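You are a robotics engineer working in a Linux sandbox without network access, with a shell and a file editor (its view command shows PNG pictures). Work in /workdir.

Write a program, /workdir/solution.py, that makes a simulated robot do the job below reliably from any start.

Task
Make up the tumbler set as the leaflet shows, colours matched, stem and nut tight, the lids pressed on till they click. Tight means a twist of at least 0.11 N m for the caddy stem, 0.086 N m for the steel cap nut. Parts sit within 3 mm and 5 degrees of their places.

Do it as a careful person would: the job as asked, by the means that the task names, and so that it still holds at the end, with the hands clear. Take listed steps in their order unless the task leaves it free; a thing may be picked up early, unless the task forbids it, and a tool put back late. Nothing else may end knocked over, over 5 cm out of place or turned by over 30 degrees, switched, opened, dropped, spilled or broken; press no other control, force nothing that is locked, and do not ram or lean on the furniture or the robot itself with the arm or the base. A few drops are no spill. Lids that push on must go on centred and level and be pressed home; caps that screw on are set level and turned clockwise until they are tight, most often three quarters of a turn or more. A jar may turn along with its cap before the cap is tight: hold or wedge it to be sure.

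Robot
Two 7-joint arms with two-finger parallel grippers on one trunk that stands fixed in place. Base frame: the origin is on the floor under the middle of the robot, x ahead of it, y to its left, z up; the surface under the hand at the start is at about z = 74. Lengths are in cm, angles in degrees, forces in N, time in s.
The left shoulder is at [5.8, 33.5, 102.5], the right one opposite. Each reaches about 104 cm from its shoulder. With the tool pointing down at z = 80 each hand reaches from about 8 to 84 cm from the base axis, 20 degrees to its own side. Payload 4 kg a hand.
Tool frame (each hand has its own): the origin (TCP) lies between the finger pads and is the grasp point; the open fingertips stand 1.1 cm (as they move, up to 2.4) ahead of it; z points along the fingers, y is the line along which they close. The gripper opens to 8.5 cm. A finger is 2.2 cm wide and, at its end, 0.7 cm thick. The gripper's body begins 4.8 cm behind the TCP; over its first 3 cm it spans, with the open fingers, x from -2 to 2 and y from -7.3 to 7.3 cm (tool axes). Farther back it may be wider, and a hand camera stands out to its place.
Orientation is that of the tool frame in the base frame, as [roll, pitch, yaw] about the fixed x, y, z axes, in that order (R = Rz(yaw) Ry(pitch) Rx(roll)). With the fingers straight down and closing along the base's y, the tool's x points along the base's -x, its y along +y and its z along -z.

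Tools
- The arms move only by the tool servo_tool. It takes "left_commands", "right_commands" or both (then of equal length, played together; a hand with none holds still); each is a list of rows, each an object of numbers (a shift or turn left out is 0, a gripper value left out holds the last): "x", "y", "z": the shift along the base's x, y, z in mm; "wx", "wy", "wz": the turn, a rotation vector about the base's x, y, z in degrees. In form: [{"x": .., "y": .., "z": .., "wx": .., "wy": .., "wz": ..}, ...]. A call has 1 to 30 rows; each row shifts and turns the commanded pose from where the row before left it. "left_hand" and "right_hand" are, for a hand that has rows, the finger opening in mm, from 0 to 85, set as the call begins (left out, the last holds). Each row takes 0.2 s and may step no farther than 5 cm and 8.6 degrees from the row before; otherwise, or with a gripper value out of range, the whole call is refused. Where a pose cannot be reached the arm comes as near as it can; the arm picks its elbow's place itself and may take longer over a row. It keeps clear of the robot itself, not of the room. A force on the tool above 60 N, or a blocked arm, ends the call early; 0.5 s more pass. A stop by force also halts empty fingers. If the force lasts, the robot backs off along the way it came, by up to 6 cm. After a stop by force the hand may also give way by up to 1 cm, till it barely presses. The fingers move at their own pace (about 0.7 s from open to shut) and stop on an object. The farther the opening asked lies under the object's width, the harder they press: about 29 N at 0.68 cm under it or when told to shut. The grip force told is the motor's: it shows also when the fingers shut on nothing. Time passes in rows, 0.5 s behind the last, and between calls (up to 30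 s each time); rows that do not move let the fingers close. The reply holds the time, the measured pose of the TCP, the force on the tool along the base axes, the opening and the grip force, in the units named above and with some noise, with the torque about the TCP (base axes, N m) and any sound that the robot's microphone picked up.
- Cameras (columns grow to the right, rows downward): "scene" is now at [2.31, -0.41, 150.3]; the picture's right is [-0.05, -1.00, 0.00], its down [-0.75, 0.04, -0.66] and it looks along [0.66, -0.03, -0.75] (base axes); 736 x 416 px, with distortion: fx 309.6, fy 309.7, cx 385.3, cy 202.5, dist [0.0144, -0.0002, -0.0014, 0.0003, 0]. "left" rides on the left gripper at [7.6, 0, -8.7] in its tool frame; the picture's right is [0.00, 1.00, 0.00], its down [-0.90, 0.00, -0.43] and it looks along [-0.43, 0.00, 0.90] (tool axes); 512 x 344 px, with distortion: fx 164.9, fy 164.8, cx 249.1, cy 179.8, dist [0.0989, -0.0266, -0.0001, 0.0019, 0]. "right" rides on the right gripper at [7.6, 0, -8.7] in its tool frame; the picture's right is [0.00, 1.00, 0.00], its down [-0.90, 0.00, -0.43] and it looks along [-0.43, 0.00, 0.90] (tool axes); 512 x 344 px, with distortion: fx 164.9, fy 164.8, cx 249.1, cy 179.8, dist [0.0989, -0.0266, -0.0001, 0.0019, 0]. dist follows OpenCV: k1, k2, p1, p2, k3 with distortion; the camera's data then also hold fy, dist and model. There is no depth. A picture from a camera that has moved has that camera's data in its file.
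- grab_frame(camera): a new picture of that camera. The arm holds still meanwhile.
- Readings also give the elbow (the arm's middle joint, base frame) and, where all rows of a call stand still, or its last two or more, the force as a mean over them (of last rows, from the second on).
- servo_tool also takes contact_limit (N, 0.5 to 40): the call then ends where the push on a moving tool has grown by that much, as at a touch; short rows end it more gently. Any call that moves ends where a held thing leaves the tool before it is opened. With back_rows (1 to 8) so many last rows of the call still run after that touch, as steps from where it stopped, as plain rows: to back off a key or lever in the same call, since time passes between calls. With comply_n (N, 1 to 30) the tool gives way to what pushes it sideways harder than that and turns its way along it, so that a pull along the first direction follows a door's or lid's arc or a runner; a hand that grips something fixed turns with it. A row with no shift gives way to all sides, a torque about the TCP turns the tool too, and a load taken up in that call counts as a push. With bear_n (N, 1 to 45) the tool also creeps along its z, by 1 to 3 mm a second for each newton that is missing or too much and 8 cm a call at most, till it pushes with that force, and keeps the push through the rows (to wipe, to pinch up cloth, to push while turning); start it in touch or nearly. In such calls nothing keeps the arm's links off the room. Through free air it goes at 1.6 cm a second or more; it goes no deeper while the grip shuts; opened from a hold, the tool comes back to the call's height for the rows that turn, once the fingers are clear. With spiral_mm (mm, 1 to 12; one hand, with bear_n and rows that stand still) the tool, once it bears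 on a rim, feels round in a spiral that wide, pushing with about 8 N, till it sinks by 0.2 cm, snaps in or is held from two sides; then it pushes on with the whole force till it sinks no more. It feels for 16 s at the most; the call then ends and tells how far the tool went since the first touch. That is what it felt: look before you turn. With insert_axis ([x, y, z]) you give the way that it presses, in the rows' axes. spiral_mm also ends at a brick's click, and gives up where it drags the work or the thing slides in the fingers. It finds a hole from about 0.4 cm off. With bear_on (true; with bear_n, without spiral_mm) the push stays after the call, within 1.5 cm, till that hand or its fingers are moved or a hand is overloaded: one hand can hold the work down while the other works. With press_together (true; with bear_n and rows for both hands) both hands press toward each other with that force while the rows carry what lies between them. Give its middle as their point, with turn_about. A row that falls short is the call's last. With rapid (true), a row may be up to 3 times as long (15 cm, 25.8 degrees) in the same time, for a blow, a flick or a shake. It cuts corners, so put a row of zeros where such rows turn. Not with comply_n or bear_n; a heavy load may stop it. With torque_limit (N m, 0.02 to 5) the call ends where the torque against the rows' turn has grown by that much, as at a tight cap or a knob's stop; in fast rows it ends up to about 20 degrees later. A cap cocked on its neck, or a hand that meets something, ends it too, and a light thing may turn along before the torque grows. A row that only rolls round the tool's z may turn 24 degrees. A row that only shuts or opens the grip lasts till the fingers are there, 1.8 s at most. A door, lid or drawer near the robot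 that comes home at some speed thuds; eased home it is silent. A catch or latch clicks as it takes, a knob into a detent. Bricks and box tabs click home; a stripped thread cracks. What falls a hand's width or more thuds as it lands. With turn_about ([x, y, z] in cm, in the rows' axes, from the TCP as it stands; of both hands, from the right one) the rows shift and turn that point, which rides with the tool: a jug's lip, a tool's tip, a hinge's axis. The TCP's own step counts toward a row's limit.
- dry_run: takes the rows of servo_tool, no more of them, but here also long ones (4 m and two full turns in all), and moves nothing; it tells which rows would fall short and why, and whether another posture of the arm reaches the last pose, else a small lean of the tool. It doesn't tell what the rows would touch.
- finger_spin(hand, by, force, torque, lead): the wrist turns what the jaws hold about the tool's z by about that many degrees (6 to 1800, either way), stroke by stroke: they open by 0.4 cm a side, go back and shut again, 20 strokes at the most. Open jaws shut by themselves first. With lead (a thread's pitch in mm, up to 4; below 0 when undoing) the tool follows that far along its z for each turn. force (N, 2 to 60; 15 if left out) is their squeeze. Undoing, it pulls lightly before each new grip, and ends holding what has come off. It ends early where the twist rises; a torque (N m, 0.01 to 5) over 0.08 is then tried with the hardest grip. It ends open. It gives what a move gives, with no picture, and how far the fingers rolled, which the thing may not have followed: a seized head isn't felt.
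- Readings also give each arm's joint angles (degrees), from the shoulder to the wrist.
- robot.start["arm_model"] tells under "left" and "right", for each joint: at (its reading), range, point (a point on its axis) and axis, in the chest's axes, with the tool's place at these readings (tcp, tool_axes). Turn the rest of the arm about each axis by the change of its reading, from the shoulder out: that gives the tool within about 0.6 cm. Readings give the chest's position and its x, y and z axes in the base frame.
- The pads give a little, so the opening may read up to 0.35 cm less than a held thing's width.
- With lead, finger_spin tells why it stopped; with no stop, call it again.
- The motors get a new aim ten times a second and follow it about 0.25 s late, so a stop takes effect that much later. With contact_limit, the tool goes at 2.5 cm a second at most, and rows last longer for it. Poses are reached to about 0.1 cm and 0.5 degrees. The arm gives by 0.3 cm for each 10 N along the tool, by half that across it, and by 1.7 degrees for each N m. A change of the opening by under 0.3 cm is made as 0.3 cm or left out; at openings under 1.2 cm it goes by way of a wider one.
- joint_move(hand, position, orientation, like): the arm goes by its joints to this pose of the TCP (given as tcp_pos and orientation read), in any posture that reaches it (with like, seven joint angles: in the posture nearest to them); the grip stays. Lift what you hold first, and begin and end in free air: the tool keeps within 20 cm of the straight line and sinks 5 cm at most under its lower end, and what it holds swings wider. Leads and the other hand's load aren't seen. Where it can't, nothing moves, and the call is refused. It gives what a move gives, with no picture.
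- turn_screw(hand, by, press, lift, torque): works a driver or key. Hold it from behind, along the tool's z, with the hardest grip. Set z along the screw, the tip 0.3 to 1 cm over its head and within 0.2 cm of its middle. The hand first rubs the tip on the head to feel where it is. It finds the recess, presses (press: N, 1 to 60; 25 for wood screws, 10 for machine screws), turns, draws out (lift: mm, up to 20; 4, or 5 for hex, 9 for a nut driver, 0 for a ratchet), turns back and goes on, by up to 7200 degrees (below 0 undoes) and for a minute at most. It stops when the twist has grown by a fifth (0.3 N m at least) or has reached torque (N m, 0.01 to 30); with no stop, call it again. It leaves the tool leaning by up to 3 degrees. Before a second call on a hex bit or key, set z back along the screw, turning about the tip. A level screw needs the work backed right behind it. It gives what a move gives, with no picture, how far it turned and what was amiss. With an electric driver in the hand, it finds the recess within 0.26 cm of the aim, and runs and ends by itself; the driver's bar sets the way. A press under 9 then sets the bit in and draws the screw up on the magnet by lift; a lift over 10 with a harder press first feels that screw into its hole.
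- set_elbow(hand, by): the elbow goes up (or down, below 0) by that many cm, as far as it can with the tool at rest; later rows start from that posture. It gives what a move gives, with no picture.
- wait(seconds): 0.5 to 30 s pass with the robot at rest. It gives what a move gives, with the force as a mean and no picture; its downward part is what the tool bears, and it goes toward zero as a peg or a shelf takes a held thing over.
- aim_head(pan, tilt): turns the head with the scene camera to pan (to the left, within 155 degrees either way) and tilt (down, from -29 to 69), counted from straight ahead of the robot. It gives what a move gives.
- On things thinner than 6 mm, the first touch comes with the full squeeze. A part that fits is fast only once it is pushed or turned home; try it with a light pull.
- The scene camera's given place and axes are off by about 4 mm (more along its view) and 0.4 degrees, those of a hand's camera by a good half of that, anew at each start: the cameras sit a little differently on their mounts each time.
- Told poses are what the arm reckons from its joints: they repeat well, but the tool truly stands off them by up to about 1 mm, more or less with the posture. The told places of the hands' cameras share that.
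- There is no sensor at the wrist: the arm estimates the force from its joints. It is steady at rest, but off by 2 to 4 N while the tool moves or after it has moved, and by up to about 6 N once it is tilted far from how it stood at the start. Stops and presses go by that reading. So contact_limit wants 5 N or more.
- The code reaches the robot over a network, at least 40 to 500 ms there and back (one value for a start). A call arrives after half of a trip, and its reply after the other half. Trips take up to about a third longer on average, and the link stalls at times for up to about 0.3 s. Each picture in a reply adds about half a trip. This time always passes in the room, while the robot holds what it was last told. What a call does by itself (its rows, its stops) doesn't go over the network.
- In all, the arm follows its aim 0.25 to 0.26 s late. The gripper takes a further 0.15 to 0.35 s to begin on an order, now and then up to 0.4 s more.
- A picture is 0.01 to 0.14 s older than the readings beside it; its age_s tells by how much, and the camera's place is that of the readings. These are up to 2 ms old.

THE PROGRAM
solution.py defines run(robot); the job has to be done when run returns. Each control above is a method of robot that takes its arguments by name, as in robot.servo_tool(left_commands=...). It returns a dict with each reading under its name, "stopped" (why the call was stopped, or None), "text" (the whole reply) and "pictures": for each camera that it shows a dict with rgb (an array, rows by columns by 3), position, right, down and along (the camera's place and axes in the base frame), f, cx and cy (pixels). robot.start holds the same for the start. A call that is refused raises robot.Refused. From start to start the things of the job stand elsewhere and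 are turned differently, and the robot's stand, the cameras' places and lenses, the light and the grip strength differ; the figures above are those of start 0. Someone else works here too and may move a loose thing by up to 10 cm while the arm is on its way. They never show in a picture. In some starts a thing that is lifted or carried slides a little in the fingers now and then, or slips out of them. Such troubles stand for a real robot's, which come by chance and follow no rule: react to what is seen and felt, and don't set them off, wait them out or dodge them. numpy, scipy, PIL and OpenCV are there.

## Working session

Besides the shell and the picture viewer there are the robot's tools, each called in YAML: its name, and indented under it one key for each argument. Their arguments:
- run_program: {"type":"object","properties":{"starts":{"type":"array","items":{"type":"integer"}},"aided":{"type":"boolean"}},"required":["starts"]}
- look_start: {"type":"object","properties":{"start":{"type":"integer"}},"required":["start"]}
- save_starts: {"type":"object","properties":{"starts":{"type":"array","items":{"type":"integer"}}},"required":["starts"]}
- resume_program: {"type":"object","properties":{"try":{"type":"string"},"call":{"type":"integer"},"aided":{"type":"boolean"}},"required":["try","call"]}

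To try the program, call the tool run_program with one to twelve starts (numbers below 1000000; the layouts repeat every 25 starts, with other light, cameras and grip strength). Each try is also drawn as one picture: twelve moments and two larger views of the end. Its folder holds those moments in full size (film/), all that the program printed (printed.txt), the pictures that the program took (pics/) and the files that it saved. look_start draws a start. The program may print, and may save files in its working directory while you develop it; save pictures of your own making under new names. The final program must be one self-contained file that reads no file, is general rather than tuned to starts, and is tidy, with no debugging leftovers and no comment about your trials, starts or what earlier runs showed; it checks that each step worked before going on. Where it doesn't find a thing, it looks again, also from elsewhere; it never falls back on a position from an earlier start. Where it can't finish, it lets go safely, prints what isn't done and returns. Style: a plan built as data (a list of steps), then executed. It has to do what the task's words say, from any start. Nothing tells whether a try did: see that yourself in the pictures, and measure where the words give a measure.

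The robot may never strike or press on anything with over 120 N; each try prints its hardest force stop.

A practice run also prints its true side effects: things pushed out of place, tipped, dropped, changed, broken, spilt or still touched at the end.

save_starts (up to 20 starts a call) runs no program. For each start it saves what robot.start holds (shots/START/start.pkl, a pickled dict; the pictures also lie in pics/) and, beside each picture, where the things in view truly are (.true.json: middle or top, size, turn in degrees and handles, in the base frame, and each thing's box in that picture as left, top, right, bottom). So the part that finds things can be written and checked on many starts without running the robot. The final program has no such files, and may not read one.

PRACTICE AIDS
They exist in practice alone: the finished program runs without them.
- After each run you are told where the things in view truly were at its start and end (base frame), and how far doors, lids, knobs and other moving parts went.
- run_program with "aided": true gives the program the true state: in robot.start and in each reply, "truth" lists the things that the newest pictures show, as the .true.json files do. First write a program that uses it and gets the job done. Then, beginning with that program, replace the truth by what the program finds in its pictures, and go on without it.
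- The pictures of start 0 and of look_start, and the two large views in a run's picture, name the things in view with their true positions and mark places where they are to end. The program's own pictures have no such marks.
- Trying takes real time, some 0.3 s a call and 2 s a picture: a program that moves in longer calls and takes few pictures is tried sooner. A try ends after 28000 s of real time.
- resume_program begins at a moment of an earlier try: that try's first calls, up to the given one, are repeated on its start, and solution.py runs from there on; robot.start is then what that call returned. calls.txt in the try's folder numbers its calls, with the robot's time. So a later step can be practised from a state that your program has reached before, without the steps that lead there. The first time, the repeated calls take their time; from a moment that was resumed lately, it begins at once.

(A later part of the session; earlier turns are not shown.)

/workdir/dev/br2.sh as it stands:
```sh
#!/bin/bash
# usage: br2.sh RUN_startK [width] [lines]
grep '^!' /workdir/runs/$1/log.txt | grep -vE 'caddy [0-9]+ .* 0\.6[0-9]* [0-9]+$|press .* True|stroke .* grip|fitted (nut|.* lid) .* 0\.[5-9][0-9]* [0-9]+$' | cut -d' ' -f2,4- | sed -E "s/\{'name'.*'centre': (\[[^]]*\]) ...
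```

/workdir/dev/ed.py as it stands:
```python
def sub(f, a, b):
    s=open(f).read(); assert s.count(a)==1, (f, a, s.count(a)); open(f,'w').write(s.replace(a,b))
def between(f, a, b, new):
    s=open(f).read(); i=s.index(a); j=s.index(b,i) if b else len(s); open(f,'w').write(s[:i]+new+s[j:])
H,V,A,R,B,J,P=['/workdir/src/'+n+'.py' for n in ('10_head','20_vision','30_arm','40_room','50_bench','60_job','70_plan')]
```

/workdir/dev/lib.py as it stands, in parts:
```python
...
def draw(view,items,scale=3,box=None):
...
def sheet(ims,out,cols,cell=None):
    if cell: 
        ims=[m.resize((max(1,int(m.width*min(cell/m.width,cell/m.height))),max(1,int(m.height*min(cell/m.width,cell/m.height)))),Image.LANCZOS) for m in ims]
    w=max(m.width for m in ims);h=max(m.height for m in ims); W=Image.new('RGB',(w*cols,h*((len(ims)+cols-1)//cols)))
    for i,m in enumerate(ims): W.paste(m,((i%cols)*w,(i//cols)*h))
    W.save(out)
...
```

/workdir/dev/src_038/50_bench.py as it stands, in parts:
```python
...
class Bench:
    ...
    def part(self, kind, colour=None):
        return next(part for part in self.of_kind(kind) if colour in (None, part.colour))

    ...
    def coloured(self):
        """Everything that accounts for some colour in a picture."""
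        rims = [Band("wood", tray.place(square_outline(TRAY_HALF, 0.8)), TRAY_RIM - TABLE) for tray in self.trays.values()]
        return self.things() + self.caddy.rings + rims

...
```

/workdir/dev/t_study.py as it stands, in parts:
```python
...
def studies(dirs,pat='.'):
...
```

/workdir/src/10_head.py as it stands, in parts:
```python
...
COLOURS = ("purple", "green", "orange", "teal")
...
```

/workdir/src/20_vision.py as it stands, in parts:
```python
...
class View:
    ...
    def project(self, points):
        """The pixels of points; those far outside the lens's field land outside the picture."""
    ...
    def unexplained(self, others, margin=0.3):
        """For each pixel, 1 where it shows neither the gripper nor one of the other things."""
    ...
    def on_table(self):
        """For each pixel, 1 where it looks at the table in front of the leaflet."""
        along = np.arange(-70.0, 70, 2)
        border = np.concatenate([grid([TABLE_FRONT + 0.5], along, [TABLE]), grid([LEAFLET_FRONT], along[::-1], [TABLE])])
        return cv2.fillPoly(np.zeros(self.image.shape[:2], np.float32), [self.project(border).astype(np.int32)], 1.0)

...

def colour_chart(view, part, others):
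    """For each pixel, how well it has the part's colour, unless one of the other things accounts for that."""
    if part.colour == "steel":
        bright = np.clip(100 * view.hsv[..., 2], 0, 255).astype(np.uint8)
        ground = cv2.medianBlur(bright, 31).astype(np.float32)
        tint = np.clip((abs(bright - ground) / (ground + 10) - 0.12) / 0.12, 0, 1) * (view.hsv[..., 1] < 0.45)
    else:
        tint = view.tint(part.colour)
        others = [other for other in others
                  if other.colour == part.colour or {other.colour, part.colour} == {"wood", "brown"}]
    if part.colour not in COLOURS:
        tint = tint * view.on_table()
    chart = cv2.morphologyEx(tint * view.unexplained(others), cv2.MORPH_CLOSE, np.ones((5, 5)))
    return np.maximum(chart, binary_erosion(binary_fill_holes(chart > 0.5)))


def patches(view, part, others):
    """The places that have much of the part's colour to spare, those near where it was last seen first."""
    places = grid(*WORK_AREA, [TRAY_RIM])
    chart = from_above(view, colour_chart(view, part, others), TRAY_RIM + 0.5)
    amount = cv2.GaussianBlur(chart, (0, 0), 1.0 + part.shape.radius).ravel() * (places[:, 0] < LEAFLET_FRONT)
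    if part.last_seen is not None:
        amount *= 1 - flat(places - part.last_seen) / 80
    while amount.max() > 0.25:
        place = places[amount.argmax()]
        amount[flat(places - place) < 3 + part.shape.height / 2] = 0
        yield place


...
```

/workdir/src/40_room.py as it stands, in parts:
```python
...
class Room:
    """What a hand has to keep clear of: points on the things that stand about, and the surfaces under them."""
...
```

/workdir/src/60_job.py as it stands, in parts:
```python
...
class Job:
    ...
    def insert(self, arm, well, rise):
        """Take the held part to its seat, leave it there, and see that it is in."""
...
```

```bash
cd /workdir && for s in 1 19 21; do echo "== $s"; grep -E ' nut ' runs/039_start$s/log.txt | grep -vE 'any|load|far|stroke' | tr -s ' ' | cut -c1-110 | head -14; done; grep -E ' nut ' runs/037_start9/log.txt | grep -vE 'any|far|stroke' | tr -s ' ' | cut -c1-110 | head -8
cat > /tmp/t.py <<'EOF'
import sys; sys.path.insert(0,'/workdir/dev')
from t_study import *
ims=[]
for name,views,b,p,place,tr in studies(['runs/039_start21'],':(301|376) '):
    for v in views:
        c=v.project(np.array([60.9,-4.6,74.8])); ims.append(draw(v,[],5,(c[0]-20,c[1]-20,c[0]+20,c[1]+20)))
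sheet(ims,'/tmp/a.png',6)
EOF
OMP_NUM_THREADS=1 python /tmp/t.py
```

```text
== 1
 315 582 sight nut [ 0.17 -0.03 0. ] 0.0 0.93
 320 591 grip nut right [ 68.17 -22.43 77.4 160. 0. -0. ] 1.95 25.6
 329 607 grip nut right [ 68.17 -22.43 77.4 68.72 -0. -0. ] 1.95 25.8
! 331 610 drop trouble the nut slipped out of the fingers
 334 614 STEP 4 set the cap nut on cpu 34
 342 629 sight nut [0.18 0.08 0. ] 0.0 0.9
 346 636 grip nut right [ 68.18 -22.32 77.4 160. 0. -0. ] 1.95 25.7
 356 654 grip nut right [ 68.18 -22.32 77.4 69.38 -0. -0. ] 1.95 26.0
 365 671 lower nut 0.03
== 19
 388 658 sight nut [ 0.19 -0.16 0. ] 0.0 0.7
 393 666 grip nut right [ 59.39 -41.16 77.4 90. -0. -0. ] 1.99 22.4
 401 678 grip nut right [ 59.39 -41.16 77.4 91.33 -0. -0. ] 1.99 23.3
! 405 689 DROP nut seat [58.61 -2. 95.33] 0 1.5
 408 694 STEP 4 set the cap nut on cpu 39
== 21
 267 471 sight nut [ 0.1 -0.43 0. ] 0.0 0.85
 271 478 grip nut right [ 67.7 -26.43 77.4 170. 0. 0. ] 1.96 42.9
 279 492 grip nut right [ 67.7 -26.43 77.4 121.19 -0. -0. ] 1.96 43.3
! 283 502 DROP nut caddy [59.88 -3.32 89.52] 3 12.5
 286 508 STEP 4 set the cap nut on cpu 21
! 301 537 study nut [60.8 -4.4 75.25] [60.87 -4.6 74.76] [-0.3 -0.05 -0.95] 0.56 112 3
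! 341 652 PRINT set the cap nut on: neither hand can take the nut
! 358 697 study nut [60.4 -4.4 75.25] [60.87 -4.82 74.5 ] [-0.25 -0.37 -0.9 ] 0.55 118 3
! 358 697 PRINT set the cap nut on: neither hand can take the nut
! 376 752 study nut [61.6 -4.4 75.25] [60.91 -4.45 74.74] [-0.34 -0.13 -0.93] 0.56 107 3
! 376 752 PRINT set the cap nut on: neither hand can take the nut
! 376 752 PRINT FAILED set the cap nut on
 234 378 STEP 4 set the cap nut on cpu 14
 238 390 sight nut [ 0.14 -0.01 -0. ] 0.0 0.88
 244 399 grip nut right [ 69.42 -31.21 77.63 180. 20. 0. ] 20 [0.36 0. 3.1 ] 1.96 26.4
 245 399 load nut 0.73 33 [-0.08 0. -0. ] 0.11
! 247 412 PRINT set the cap nut on: the nut slipped out of the fingers
 256 429 sight nut [ 0.37 -0.29 0. ] 0.0 0.78
 261 437 grip nut right [ 68.05 -28.02 77.63 -170. 20. -0. ] 20 [0.36 0. 3.1 ] 2.0 26.5
 262 437 load nut 0.75 36 [-0.07 0.01 0. ] 0.09
```

View /tmp/a.png

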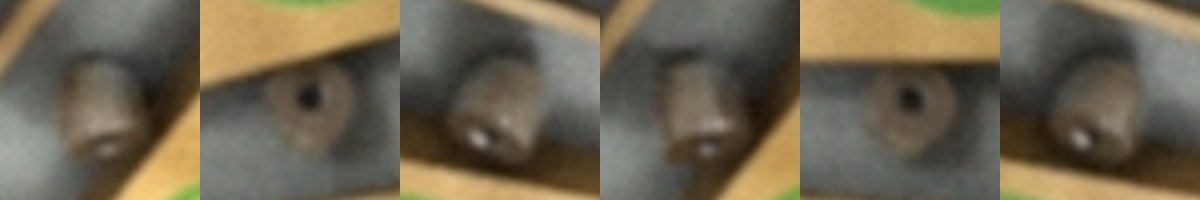

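```bash
cd /workdir
cat > /tmp/p4.py <<'EOF'
import sys; sys.path.insert(0,'/workdir/dev')
from ed import *
between(V,'def colour_chart(','def patches(','''def colour_chart(view, part, others):
    """For each pixel, how well it has the part's colour, unless one of the other things accounts for that.

    Steel mirrors what is round it: it shows as a dull patch that is lighter or darker than the table, or paler than wood.
    """
    if part.colour == "steel":
        layers = np.clip(100 * view.hsv[..., 1:], 0, 255).astype(np.uint8)
        (vivid, bright), (usual_vivid, usual_bright) = (
            image.transpose(2, 0, 1).astype(np.float32) for image in (layers, np.dstack(
                [cv2.medianBlur(np.ascontiguousarray(layers[..., k]), 31) for k in (0, 1)])))
        contrast = np.maximum(abs(bright - usual_bright) / (usual_bright + 10), (usual_vivid - vivid) / 100)
        tint = np.clip((contrast - 0.12) / 0.12, 0, 1) * (vivid < 45)
    else:
        tint = view.tint(part.colour)
    if part.colour not in COLOURS:
        tint = tint * view.on_table()
    others = [other for other in others
              if other.colour == part.colour or not (part.colour in COLOURS or isinstance(other, Caddy))]
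    chart = cv2.morphologyEx(tint * view.unexplained(others), cv2.MORPH_CLOSE, np.ones((5, 5)))
    return np.maximum(chart, binary_erosion(binary_fill_holes(chart > 0.5)))


''')
EOF
python /tmp/p4.py; cat > /tmp/t.py <<'EOF'
import sys; sys.path.insert(0,'/workdir/dev')
from t_study import *
ims=[]
for name,views,b,p,place,tr in studies(['runs/039_start21','runs/039_start1','runs/039_start22'],'21:(301|696) |t1:630 |22:541 '):
    for v in views:
        c=v.project(place); r=45 if p.kind=='nut' else 65; box=tuple(int(x) for x in (c[0]-r,c[1]-r,c[0]+r,c[1]+r))
        ims.append(Image.fromarray(v.image.astype(np.uint8)).crop(box)); ims.append(Image.fromarray((255*colour_chart(v,p,b.coloured())).astype(np.uint8)).convert('RGB').crop(box))
sheet(ims,'/tmp/a.png',6,cell=200)
EOF
OMP_NUM_THREADS=1 python /tmp/t.py
```

```text
(no output)
```

View /tmp/a.png

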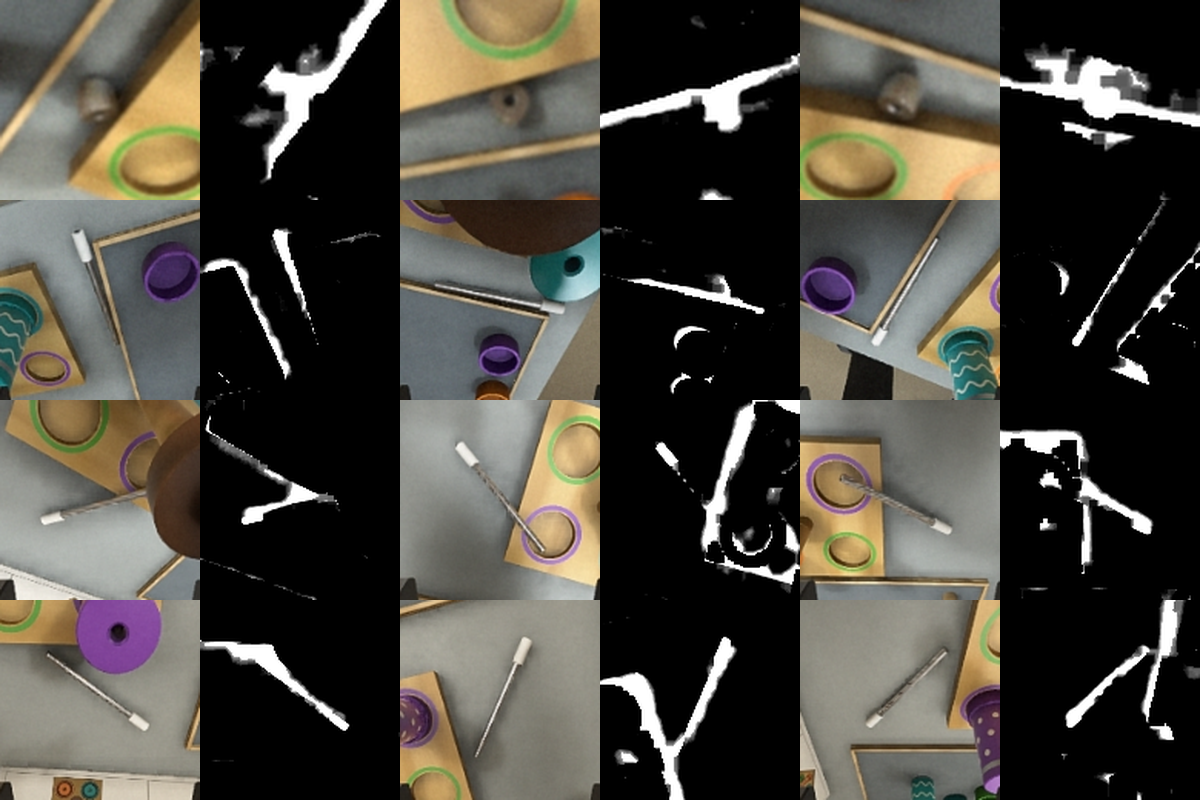

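```bash
cd /workdir && bash dev/br2.sh 039_start20 140 60 | tail -14; bash dev/br2.sh 039_start22 140 400 | grep -E '^(6[3-9][0-9]) ' | head -20;  bash dev/br2.sh 039_start1 140 400 | grep -E '^(7[2-4][0-9]) ' | head; bash dev/br2.sh 039_start19 140 400 | grep -E '^(4[0-9][0-9]) ' | head
```

```text
403 study teal tumbler [68.4 20.4 75.25] [68.45 20.5 79.32] [0. -0.01 1. ] 0.82 381 3
403 ends 0.34 3
403 truth [68.4, 20.5, 79.3] 0
403 truth [51.2, -27.1, 75.4] 0
407 sight grip [0. 0. 0.] 4.7 0.01
421 study grip [53.6 28.8 75.25] [53.45 28.47 76.09] [0.05 -0.01 1. ] 0.52 42 3
421 truth [51.0, -8.8, 77.0] 180
432 study grip [78.4 56. 75.25] [79.55 56.51 74.97] [-0.37 -0.93 0.07] 0.2 273 3
432 truth [51.0, -8.8, 77.0] 180
450 study grip [67.6 4. 75.25] [67.94 5.4 75.83] [0.01 -0.24 0.97] 0.67 63 3
450 truth [51.0, -8.8, 77.0] 180
462 PRINT slide the grip on: there is no place to set the orange tumbler down
463 PRINT slide the grip on: there is no place to set the orange tumbler down
463 PRINT FAILED slide the grip on
632 study straw [59.04 -18.19 76.1 ] [72.4 -6.5 74.1] [0.62 0.78 0.06] 0.6 336 3
632 truth [72.3, -6.5, 74.5] 89
632 truth [27.7, -4.3, 0.5] 89
632 truth [74.8, -35.5, 81.7] 0
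632 truth [75.0, -40.7, 81.7] 0
632  near right straw in: neither hand can take the straw
646 study straw [76. -23.2 75.25] [71.65 -22.2 74.06] [1. 0.04 -0. ] 0.75 396 3
657 study straw [71.65 -22.2 75.25] [68.71 -22.01 73.68] [1. 0.06 -0.05] 0.63 356 3
657 truth [72.3, -6.5, 74.5] 89
657 truth [27.7, -4.3, 0.5] 89
657 truth [74.8, -35.5, 81.7] 0
657 truth [75.0, -40.7, 81.7] 0
668 . servo r [58.67, -26.5, 81.38] F [0.9, 1.0, 0.4] w 3.24 0.1 stopped in row 9 (right hand): the held thing left the tool
668  near right straw in: the green lid slipped out of the fingers
685 study green lid [58.8 -26.4 75.25] [58.69 -26.51 75.48] [-0.01 0. 1. ] 0.84 318 3
695 grip green lid right [58.67 -26.5 77.44 80.2 0.15 -0.45] 4.24 25.0
698 . servo r [53.91, 9.93, 79.01] F [-0.4, 1.0, 1.0] w 2.92 1.1 stopped in row 30 (right hand): the held thing left the tool
698  near right straw in: the green lid slipped out of the fingers
698 PRINT FAILED put the near right straw in
725 study straw [62.61 3.15 76.1 ] [65.82 -4.15 74.39] [0.03 0.96 0.29] 0.67 48 3
725 truth [68.7, 1.0, 76.0] 102
725 truth [14.7, -14.4, 5.1] 89
725 truth [75.7, -25.8, 81.7] 0
725 truth [75.5, -31.0, 81.7] 0
734  near left straw in: the left hand does not get to its place
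743  near left straw in: the fingers met something on their way to the straw
405 DROP nut seat [58.61 -2. 95.33] 0 1.5
406 . servo r {'right_hand': 37.400000000000006} [58.62, -2.03, 97.25] F [0.9, 0.9, -0.2] w 3.72 0.0 heard: thud
430 lower purple boot 0.54
434 lower purple boot 0.55
439 lower purple boot 0.4
442 fitted purple boot [-0.07 -0.08 -0.04] 0.1 0.35 118
442  far left boot in: the purple boot is not in its seat
456 study purple boot [62.69 2.58 75.2 ] [62.72 2.69 76.94] [-0.15 -0.18 0.97] 0.69 409 3
456 ends 0.25 3
456 truth [62.6, 2.6, 77.0] 12
```

```bash
cd /workdir && wc -l src/*.py && cat src/10_head.py
```

```text
   341 src/10_head.py
   548 src/20_vision.py
   293 src/30_arm.py
   131 src/40_room.py
   106 src/50_bench.py
   855 src/60_job.py
    54 src/70_plan.py
  2328 total
"""Make up the tumbler set: stem, grip, nut, boots, tumblers, lids and straws, in the leaflet's order.

Lengths are in cm, angles in degrees, forces in N; places are in the base frame unless said otherwise.
"""
import math
from dataclasses import dataclass, field, replace
from functools import cache
from itertools import islice, permutations, product

import cv2
import numpy as np
from scipy.ndimage import binary_erosion, binary_fill_holes, gaussian_filter1d
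from scipy.sparse.csgraph import dijkstra
from scipy.spatial.transform import Rotation

# ----------------------------------------------------------------------------------------------
# What the kit and the robot measure
# ----------------------------------------------------------------------------------------------

TABLE = 74.0
TABLE_FRONT, LEAFLET_FRONT = 45.0, 83.5
TRAY_FLOOR = TABLE + 0.6
TRAY_RIM = TABLE + 1.25
TRAY_HALF = np.array([15.2, 14.2])
CADDY_TOP = TABLE + 2.2
CADDY_HALF = 8.5
WELLS = 4.4 * np.array([[1, 1, 0], [1, -1, 0], [-1, -1, 0], [-1, 1, 0]])
RING_RADIUS = 3.17
STUD_HEIGHT = 1.1
COLOURS = ("purple", "green", "orange", "teal")
UP = np.array([0.0, 0.0, 1.0])


@dataclass(frozen=True)
class Shape:
    """A round part: its sections (radius, bottom, top) and the circles (radius, height) that show as edges.

    `bore` is the inner radius of a cup that is shallow enough for its floor to show.
    """
    sections: tuple
    circles: tuple = ()
    bore: float = 0.0

    @property
    def radius(self):
        return max(section[0] for section in self.sections)

    @property
    def height(self):
        return self.sections[-1][2]

    def resting(self, place, azimuth, tilt):
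        """The pose in which the shape touches down on a place while it is tilted toward an azimuth."""
        rot = turn(UP * azimuth) @ turn([0, tilt, 0])
        axis = rot[:, 2]
        lowest = min(z * axis[2] - radius * flat(axis) for radius, *ends in self.sections for z in ends)
        return Pose(place - lowest * UP - axis * [1, 1, 0] * self.height / 2, rot)


SHAPES = {
    "stem": Shape(((0.88, 0, 15.0), (0.25, 15.0, 17.9)), ((0.88, 0), (0.88, 15.0), (0.22, 17.9))),
    "grip": Shape(((2.2, 0, 1.8),), ((0.33, 0), (2.2, 0.06), (2.19, 1.78), (0.33, 1.78))),
    "nut": Shape(((0.93, 0, 1.25), (0.8, 1.25, 1.65)), ((0.95, 0), (0.81, 1.65))),
    "boot": Shape(((2.5, 0, 2.6),), ((2.5, 0.26), (2.48, 2.57), (2.13, 2.57), (2.12, 0.4)), bore=2.13),
    "tumbler": Shape(((2.1, 0, 9.5),), ((2.1, 0.3), (1.79, 9.47))),
    "lid": Shape(((1.75, 0, 0.7), (2.2, 0.7, 1.7)),
                 ((0.42, 0), (1.72, 0.03), (2.2, 0.83), (2.17, 1.68), (0.42, 1.68))),
    "straw": Shape(((0.4, 0, 11.6), (0.6, 11.6, 14.2)), ((0.4, 0), (0.6, 11.6), (0.6, 14.2), (0.3, 14.2))),
    "holder": Shape(((1.1, 0, 3.4),), ((1.1, 0), (1.1, 3.4))),
    "pin": Shape(((0.35, 0, 1.1),)),
}
CUPS = ("boot", "tumbler")
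SNUG = ("boot", "tumbler", "lid")  # once fitted, these have so little play that they tell where the caddy is

# Hue, saturation and brightness (as a multiple of the table's) after white balance.
TINTS = {
    "purple": ((255, 305), (0.22, 2), (0.2, 9)),
    "green": ((78, 135), (0.22, 2), (0.2, 9)),
    "teal": ((158, 198), (0.24, 2), (0.2, 9)),
    "orange": ((12, 35), (0.56, 2), (0.3, 9)),
    "brown": ((8, 29), (0.28, 0.7), (0.25, 1.45)),
    "wood": ((29, 52), (0.26, 0.8), (0.5, 9)),
}


class Trouble(Exception):
    """A step did not work out; it may be tried again."""


def turn(vector):
    """The rotation matrix of a rotation vector in degrees."""
    return Rotation.from_rotvec(vector, degrees=True).as_matrix()


def unit(vector):
    return vector / np.maximum(np.linalg.norm(vector, axis=-1, keepdims=True), 1e-9)


def angle_between(first, second):
    return math.degrees(math.acos(min(max(unit(first) @ unit(second), -1), 1)))


def bearing_of(vector):
    return math.degrees(math.atan2(vector[1], vector[0]))


def wrap(angle):
    return (angle + 180.0) % 360.0 - 180.0


def flat(vector):
    """The horizontal length of a vector, or of each of many."""
    return np.linalg.norm(np.asarray(vector)[..., :2], axis=-1)


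def ring(count):
    """Horizontal unit vectors spread evenly round a circle."""
    angles = (np.arange(count) + 0.5) * 2 * math.pi / count
    return np.stack([np.cos(angles), np.sin(angles), np.zeros(count)], axis=1)


def grid(*axes):
    return np.stack(np.meshgrid(*axes, indexing="ij"), axis=-1).reshape(-1, len(axes))


def steps(half, step):
    """Evenly spaced values from about -half to half, zero among them."""
    count = int(round(half / step))
    return np.arange(-count, count + 1) * step


def tip_reach(width):
    """How far the fingertips stand ahead of the TCP at an opening."""
    return 1.1 + 0.94 * (math.sqrt(5.715 ** 2 - (width / 2 - 0.5) ** 2) - 4.31)


def hand_boxes(width):
    """The gripper at an opening, as boxes (lower corner, upper corner) in the tool frame."""
    half, tip = width / 2, tip_reach(width)
    finger = [((-1.1, half, tip - 1.5), (1.1, half + 0.8, tip)),
              ((-1.1, half, tip - 3.8), (1.1, half + 1.2, tip - 1.5)),
              ((-1.8, half - 0.2, tip - 5.2), (1.8, half + 3.2, tip - 3.8)),
              ((-2.0, max(half - 1.6, 0), -7.8), (2.0, min(half + 4.4, 7.3), tip - 5.2))]
    mirrored = [((lo[0], -hi[1], lo[2]), (hi[0], -lo[1], hi[2])) for lo, hi in finger]
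    body = [((-2.0, -3.6, -7.8), (2.0, 3.6, -4.8)),
            ((-2.0, -7.3, -10.3), (2.0, 7.3, -6.8)),
            ((-5.9, -2.3, -12.2), (-3.0, 2.3, -8.3)),
            ((-3.8, -2.2, -22.0), (3.8, 2.2, -10.2)),
            ((-2.2, -3.8, -22.0), (2.2, 3.8, -10.2)),
            ((-4.8, -6.0, -36.0), (4.8, 6.0, -21.0)),
            ((3.0, -4.7, -17.5), (8.5, 4.7, -13.5)),
            ((5.7, -2.3, -11.8), (10.4, 2.3, -7.8))]
    return np.array(finger + mirrored + body, float)


@dataclass
class Pose:
    pos: np.ndarray
    rot: np.ndarray = field(default_factory=lambda: np.eye(3))

    @property
    def axis(self):
        return self.rot[:, 2]

    @property
    def tilt(self):
        return angle_between(self.axis, UP)

    @property
    def yaw(self):
        return bearing_of(self.rot[:, 0])

    def tilt_toward(self, azimuth):
        return math.degrees(math.atan2(self.axis @ turn(UP * azimuth)[:, 0], self.axis[2]))

    def place(self, local):
        return np.asarray(local, float) @ self.rot.T + self.pos

    def local(self, points):
        return (np.asarray(points, float) - self.pos) @ self.rot

    def inverse(self):
        return Pose(-self.pos @ self.rot, self.rot.T)

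    def shifted(self, by):
        return Pose(self.pos + by, self.rot)

    def __matmul__(self, other):
        return Pose(self.place(other.pos), self.rot @ other.rot)


@dataclass(eq=False)
class Part:
    """A round part; its pose has the origin in the middle of its foot and z along its axis.

    In a grip, `squash` is the share of its width that is left along its y. It is taken to stand upright unless it has
    been `studied` from several sides. On a thread, it has been `turned` by so many degrees.
    """
    kind: str
    colour: str
    pose: Pose = None
    last_seen: np.ndarray = None
    squash: float = 1.0
    studied: bool = False
    turned: float = 0.0
    clicked: bool = False

    @property
    def shape(self):
        return SHAPES[self.kind]

    @property
    def name(self):
        return f"{self.colour} {self.kind}" if self.colour in COLOURS else self.kind

    @property
    def middle(self):
        return self.pose.place(UP * self.shape.height / 2)

    @property
    def flipped(self):
        """Its pose, end for end."""
        return self.pose @ Pose(UP * self.shape.height, turn([180, 0, 0]))

    def lose(self):
        self.last_seen, self.pose, self.squash, self.studied = self.middle, None, 1.0, False

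    def outline(self, eye):
        """Points on the edges that may show from the eye, and their tangents, in the part's frame."""
        points, tangents = [], []
        for radius, height in self.shape.circles:
            spokes = ring(max(12, int(radius * 24)))
            points.append(spokes * radius + UP * height)
            tangents.append(np.cross(UP, spokes))
        bearing = math.atan2(eye[1], eye[0])
        for radius, bottom, top in self.shape.sections:
            if flat(eye) > 1.2 * radius and top - bottom > 0.5:
                heights = np.arange(bottom + 0.2, top - 0.1, 0.3)[:, None]
                for side in (-1, 1):
                    angle = bearing + side * math.acos(radius / flat(eye))
                    points.append(radius * np.array([math.cos(angle), math.sin(angle), 0]) + UP * heights)
                    tangents.append(UP + 0 * heights)
        points, tangents = np.concatenate(points), np.concatenate(tangents)
        shown = ~self.blocks(points, eye, -0.07)
        return points[shown] * [1, self.squash, 1], tangents[shown] * [1, self.squash, 1]

    def hulls(self, margin):
        """Sets of points whose convex hulls make up the part."""
        return [self.pose.place(np.concatenate([ring(16) * (radius + margin) + UP * z for z in (bottom, top)]))
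                for radius, bottom, top in self.shape.sections]

    def skin(self):
        """Points spread over the part's surface."""
        return self.pose.place(np.concatenate([
            ring(max(3, int(radius * 8))) * radius + UP * z for radius, bottom, top in self.shape.sections
            for z in np.linspace(bottom, top, int((top - bottom) / 0.9) + 2)] + [[UP * self.shape.height]]))

    def blocks(self, points, eye, margin):
        """Which of the points (in the part's frame) the part hides from the eye."""
        rays = eye - points
        rise = np.where(abs(rays[:, 2]) < 1e-6, 1e-6, rays[:, 2])
        nearest = -np.sum(points[:, :2] * rays[:, :2], axis=1) / np.maximum(flat(rays) ** 2, 1e-9)
        hidden = np.zeros(len(points), bool)
        for radius, bottom, top in self.shape.sections:
            ends = (np.array([[bottom - margin], [top + margin]]) - points[:, 2]) / rise
            first, last = np.maximum(ends.min(axis=0), 0), np.minimum(ends.max(axis=0), 1)
            closest = points + np.minimum(np.maximum(nearest, first), last)[:, None] * rays
            hidden |= (first < last) & (flat(closest) < radius + margin)
        if self.shape.bore and eye[2] > self.shape.height:
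            mouth = points + rays * ((self.shape.height - points[:, 2]) / rise)[:, None]
            hidden &= (flat(points) > self.shape.bore) | (flat(mouth) > self.shape.bore - 0.1) | (points[:, 2] < 0.3)
        return hidden


@dataclass(eq=False)
class Caddy:
    """The wooden base and the parts that are fitted to it; its pose has the origin in the middle of its top."""
    pose: Pose
    colours: tuple = ()
    parts: list = field(default_factory=list)
    missed: bool = False
    colour = "wood"

    @property
    def rings(self):
        return [Band(colour, self.pose.place(well + 2.85 * ring(24)), 0.0) for colour, well in zip(self.colours, WELLS)]

    def move_to(self, pose):
        change = pose @ self.pose.inverse()
        for part in self.parts:
            part.pose = change @ part.pose
        self.pose = pose

    def outline(self, eye):
        spokes = ring(48)
        points = [well + RING_RADIUS * spokes for well in WELLS]
        tangents = [np.cross(UP, spokes)] * len(WELLS)
        seats = [(part, self.pose.inverse() @ part.pose) for part in self.parts]
        for part, seat in seats:
            if part.kind in SNUG:
                own_points, own_tangents = part.outline(seat.local(eye))
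                points.append(seat.place(own_points))
                tangents.append(own_tangents @ seat.rot.T)
        points, tangents = np.concatenate(points), np.concatenate(tangents)
        hidden = self.blocks(points, eye, -0.07)
        for part, seat in seats:
            hidden |= part.blocks(seat.local(points), seat.local(eye), -0.07 if part.kind in SNUG else 0.15)
        return points[~hidden], tangents[~hidden]

    def hulls(self, margin):
        sides = np.linspace(-1, 1, 5) * (CADDY_HALF + margin)
        return [self.pose.place(grid(sides, sides, [TABLE - CADDY_TOP, 0]))]

    def skin(self):
        return self.pose.place([UP * STUD_HEIGHT])

    @staticmethod
    def blocks(points, eye, margin):
        """Which of the points (in the caddy's frame) lie under its top as seen from the eye."""
        crossing = points + (eye - points) * (-points[:, 2] / (eye[2] - points[:, 2]))[:, None]
        return (points[:, 2] < margin) & (abs(crossing[:, :2]).max(axis=1) < CADDY_HALF + margin)


@dataclass
class Band:
    """A narrow strip of one colour along some points, with a depth under them: a tray's rim or a well's ring."""
    colour: str
    points: np.ndarray
    depth: float

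    def hulls(self, margin):
        sides = [-0.3 - margin, 0.3 + margin]
        return self.points[:, None] + grid(sides, sides, [-self.depth, 0])


def square_outline(half, step):
    """Points along the sides of a rectangle with these half lengths."""
    along_x, along_y = np.arange(-half[0], half[0], step), np.arange(-half[1], half[1], step)
    return np.concatenate([grid(along_x, [-half[1], half[1]], [0]), grid([-half[0], half[0]], along_y, [0])])
```

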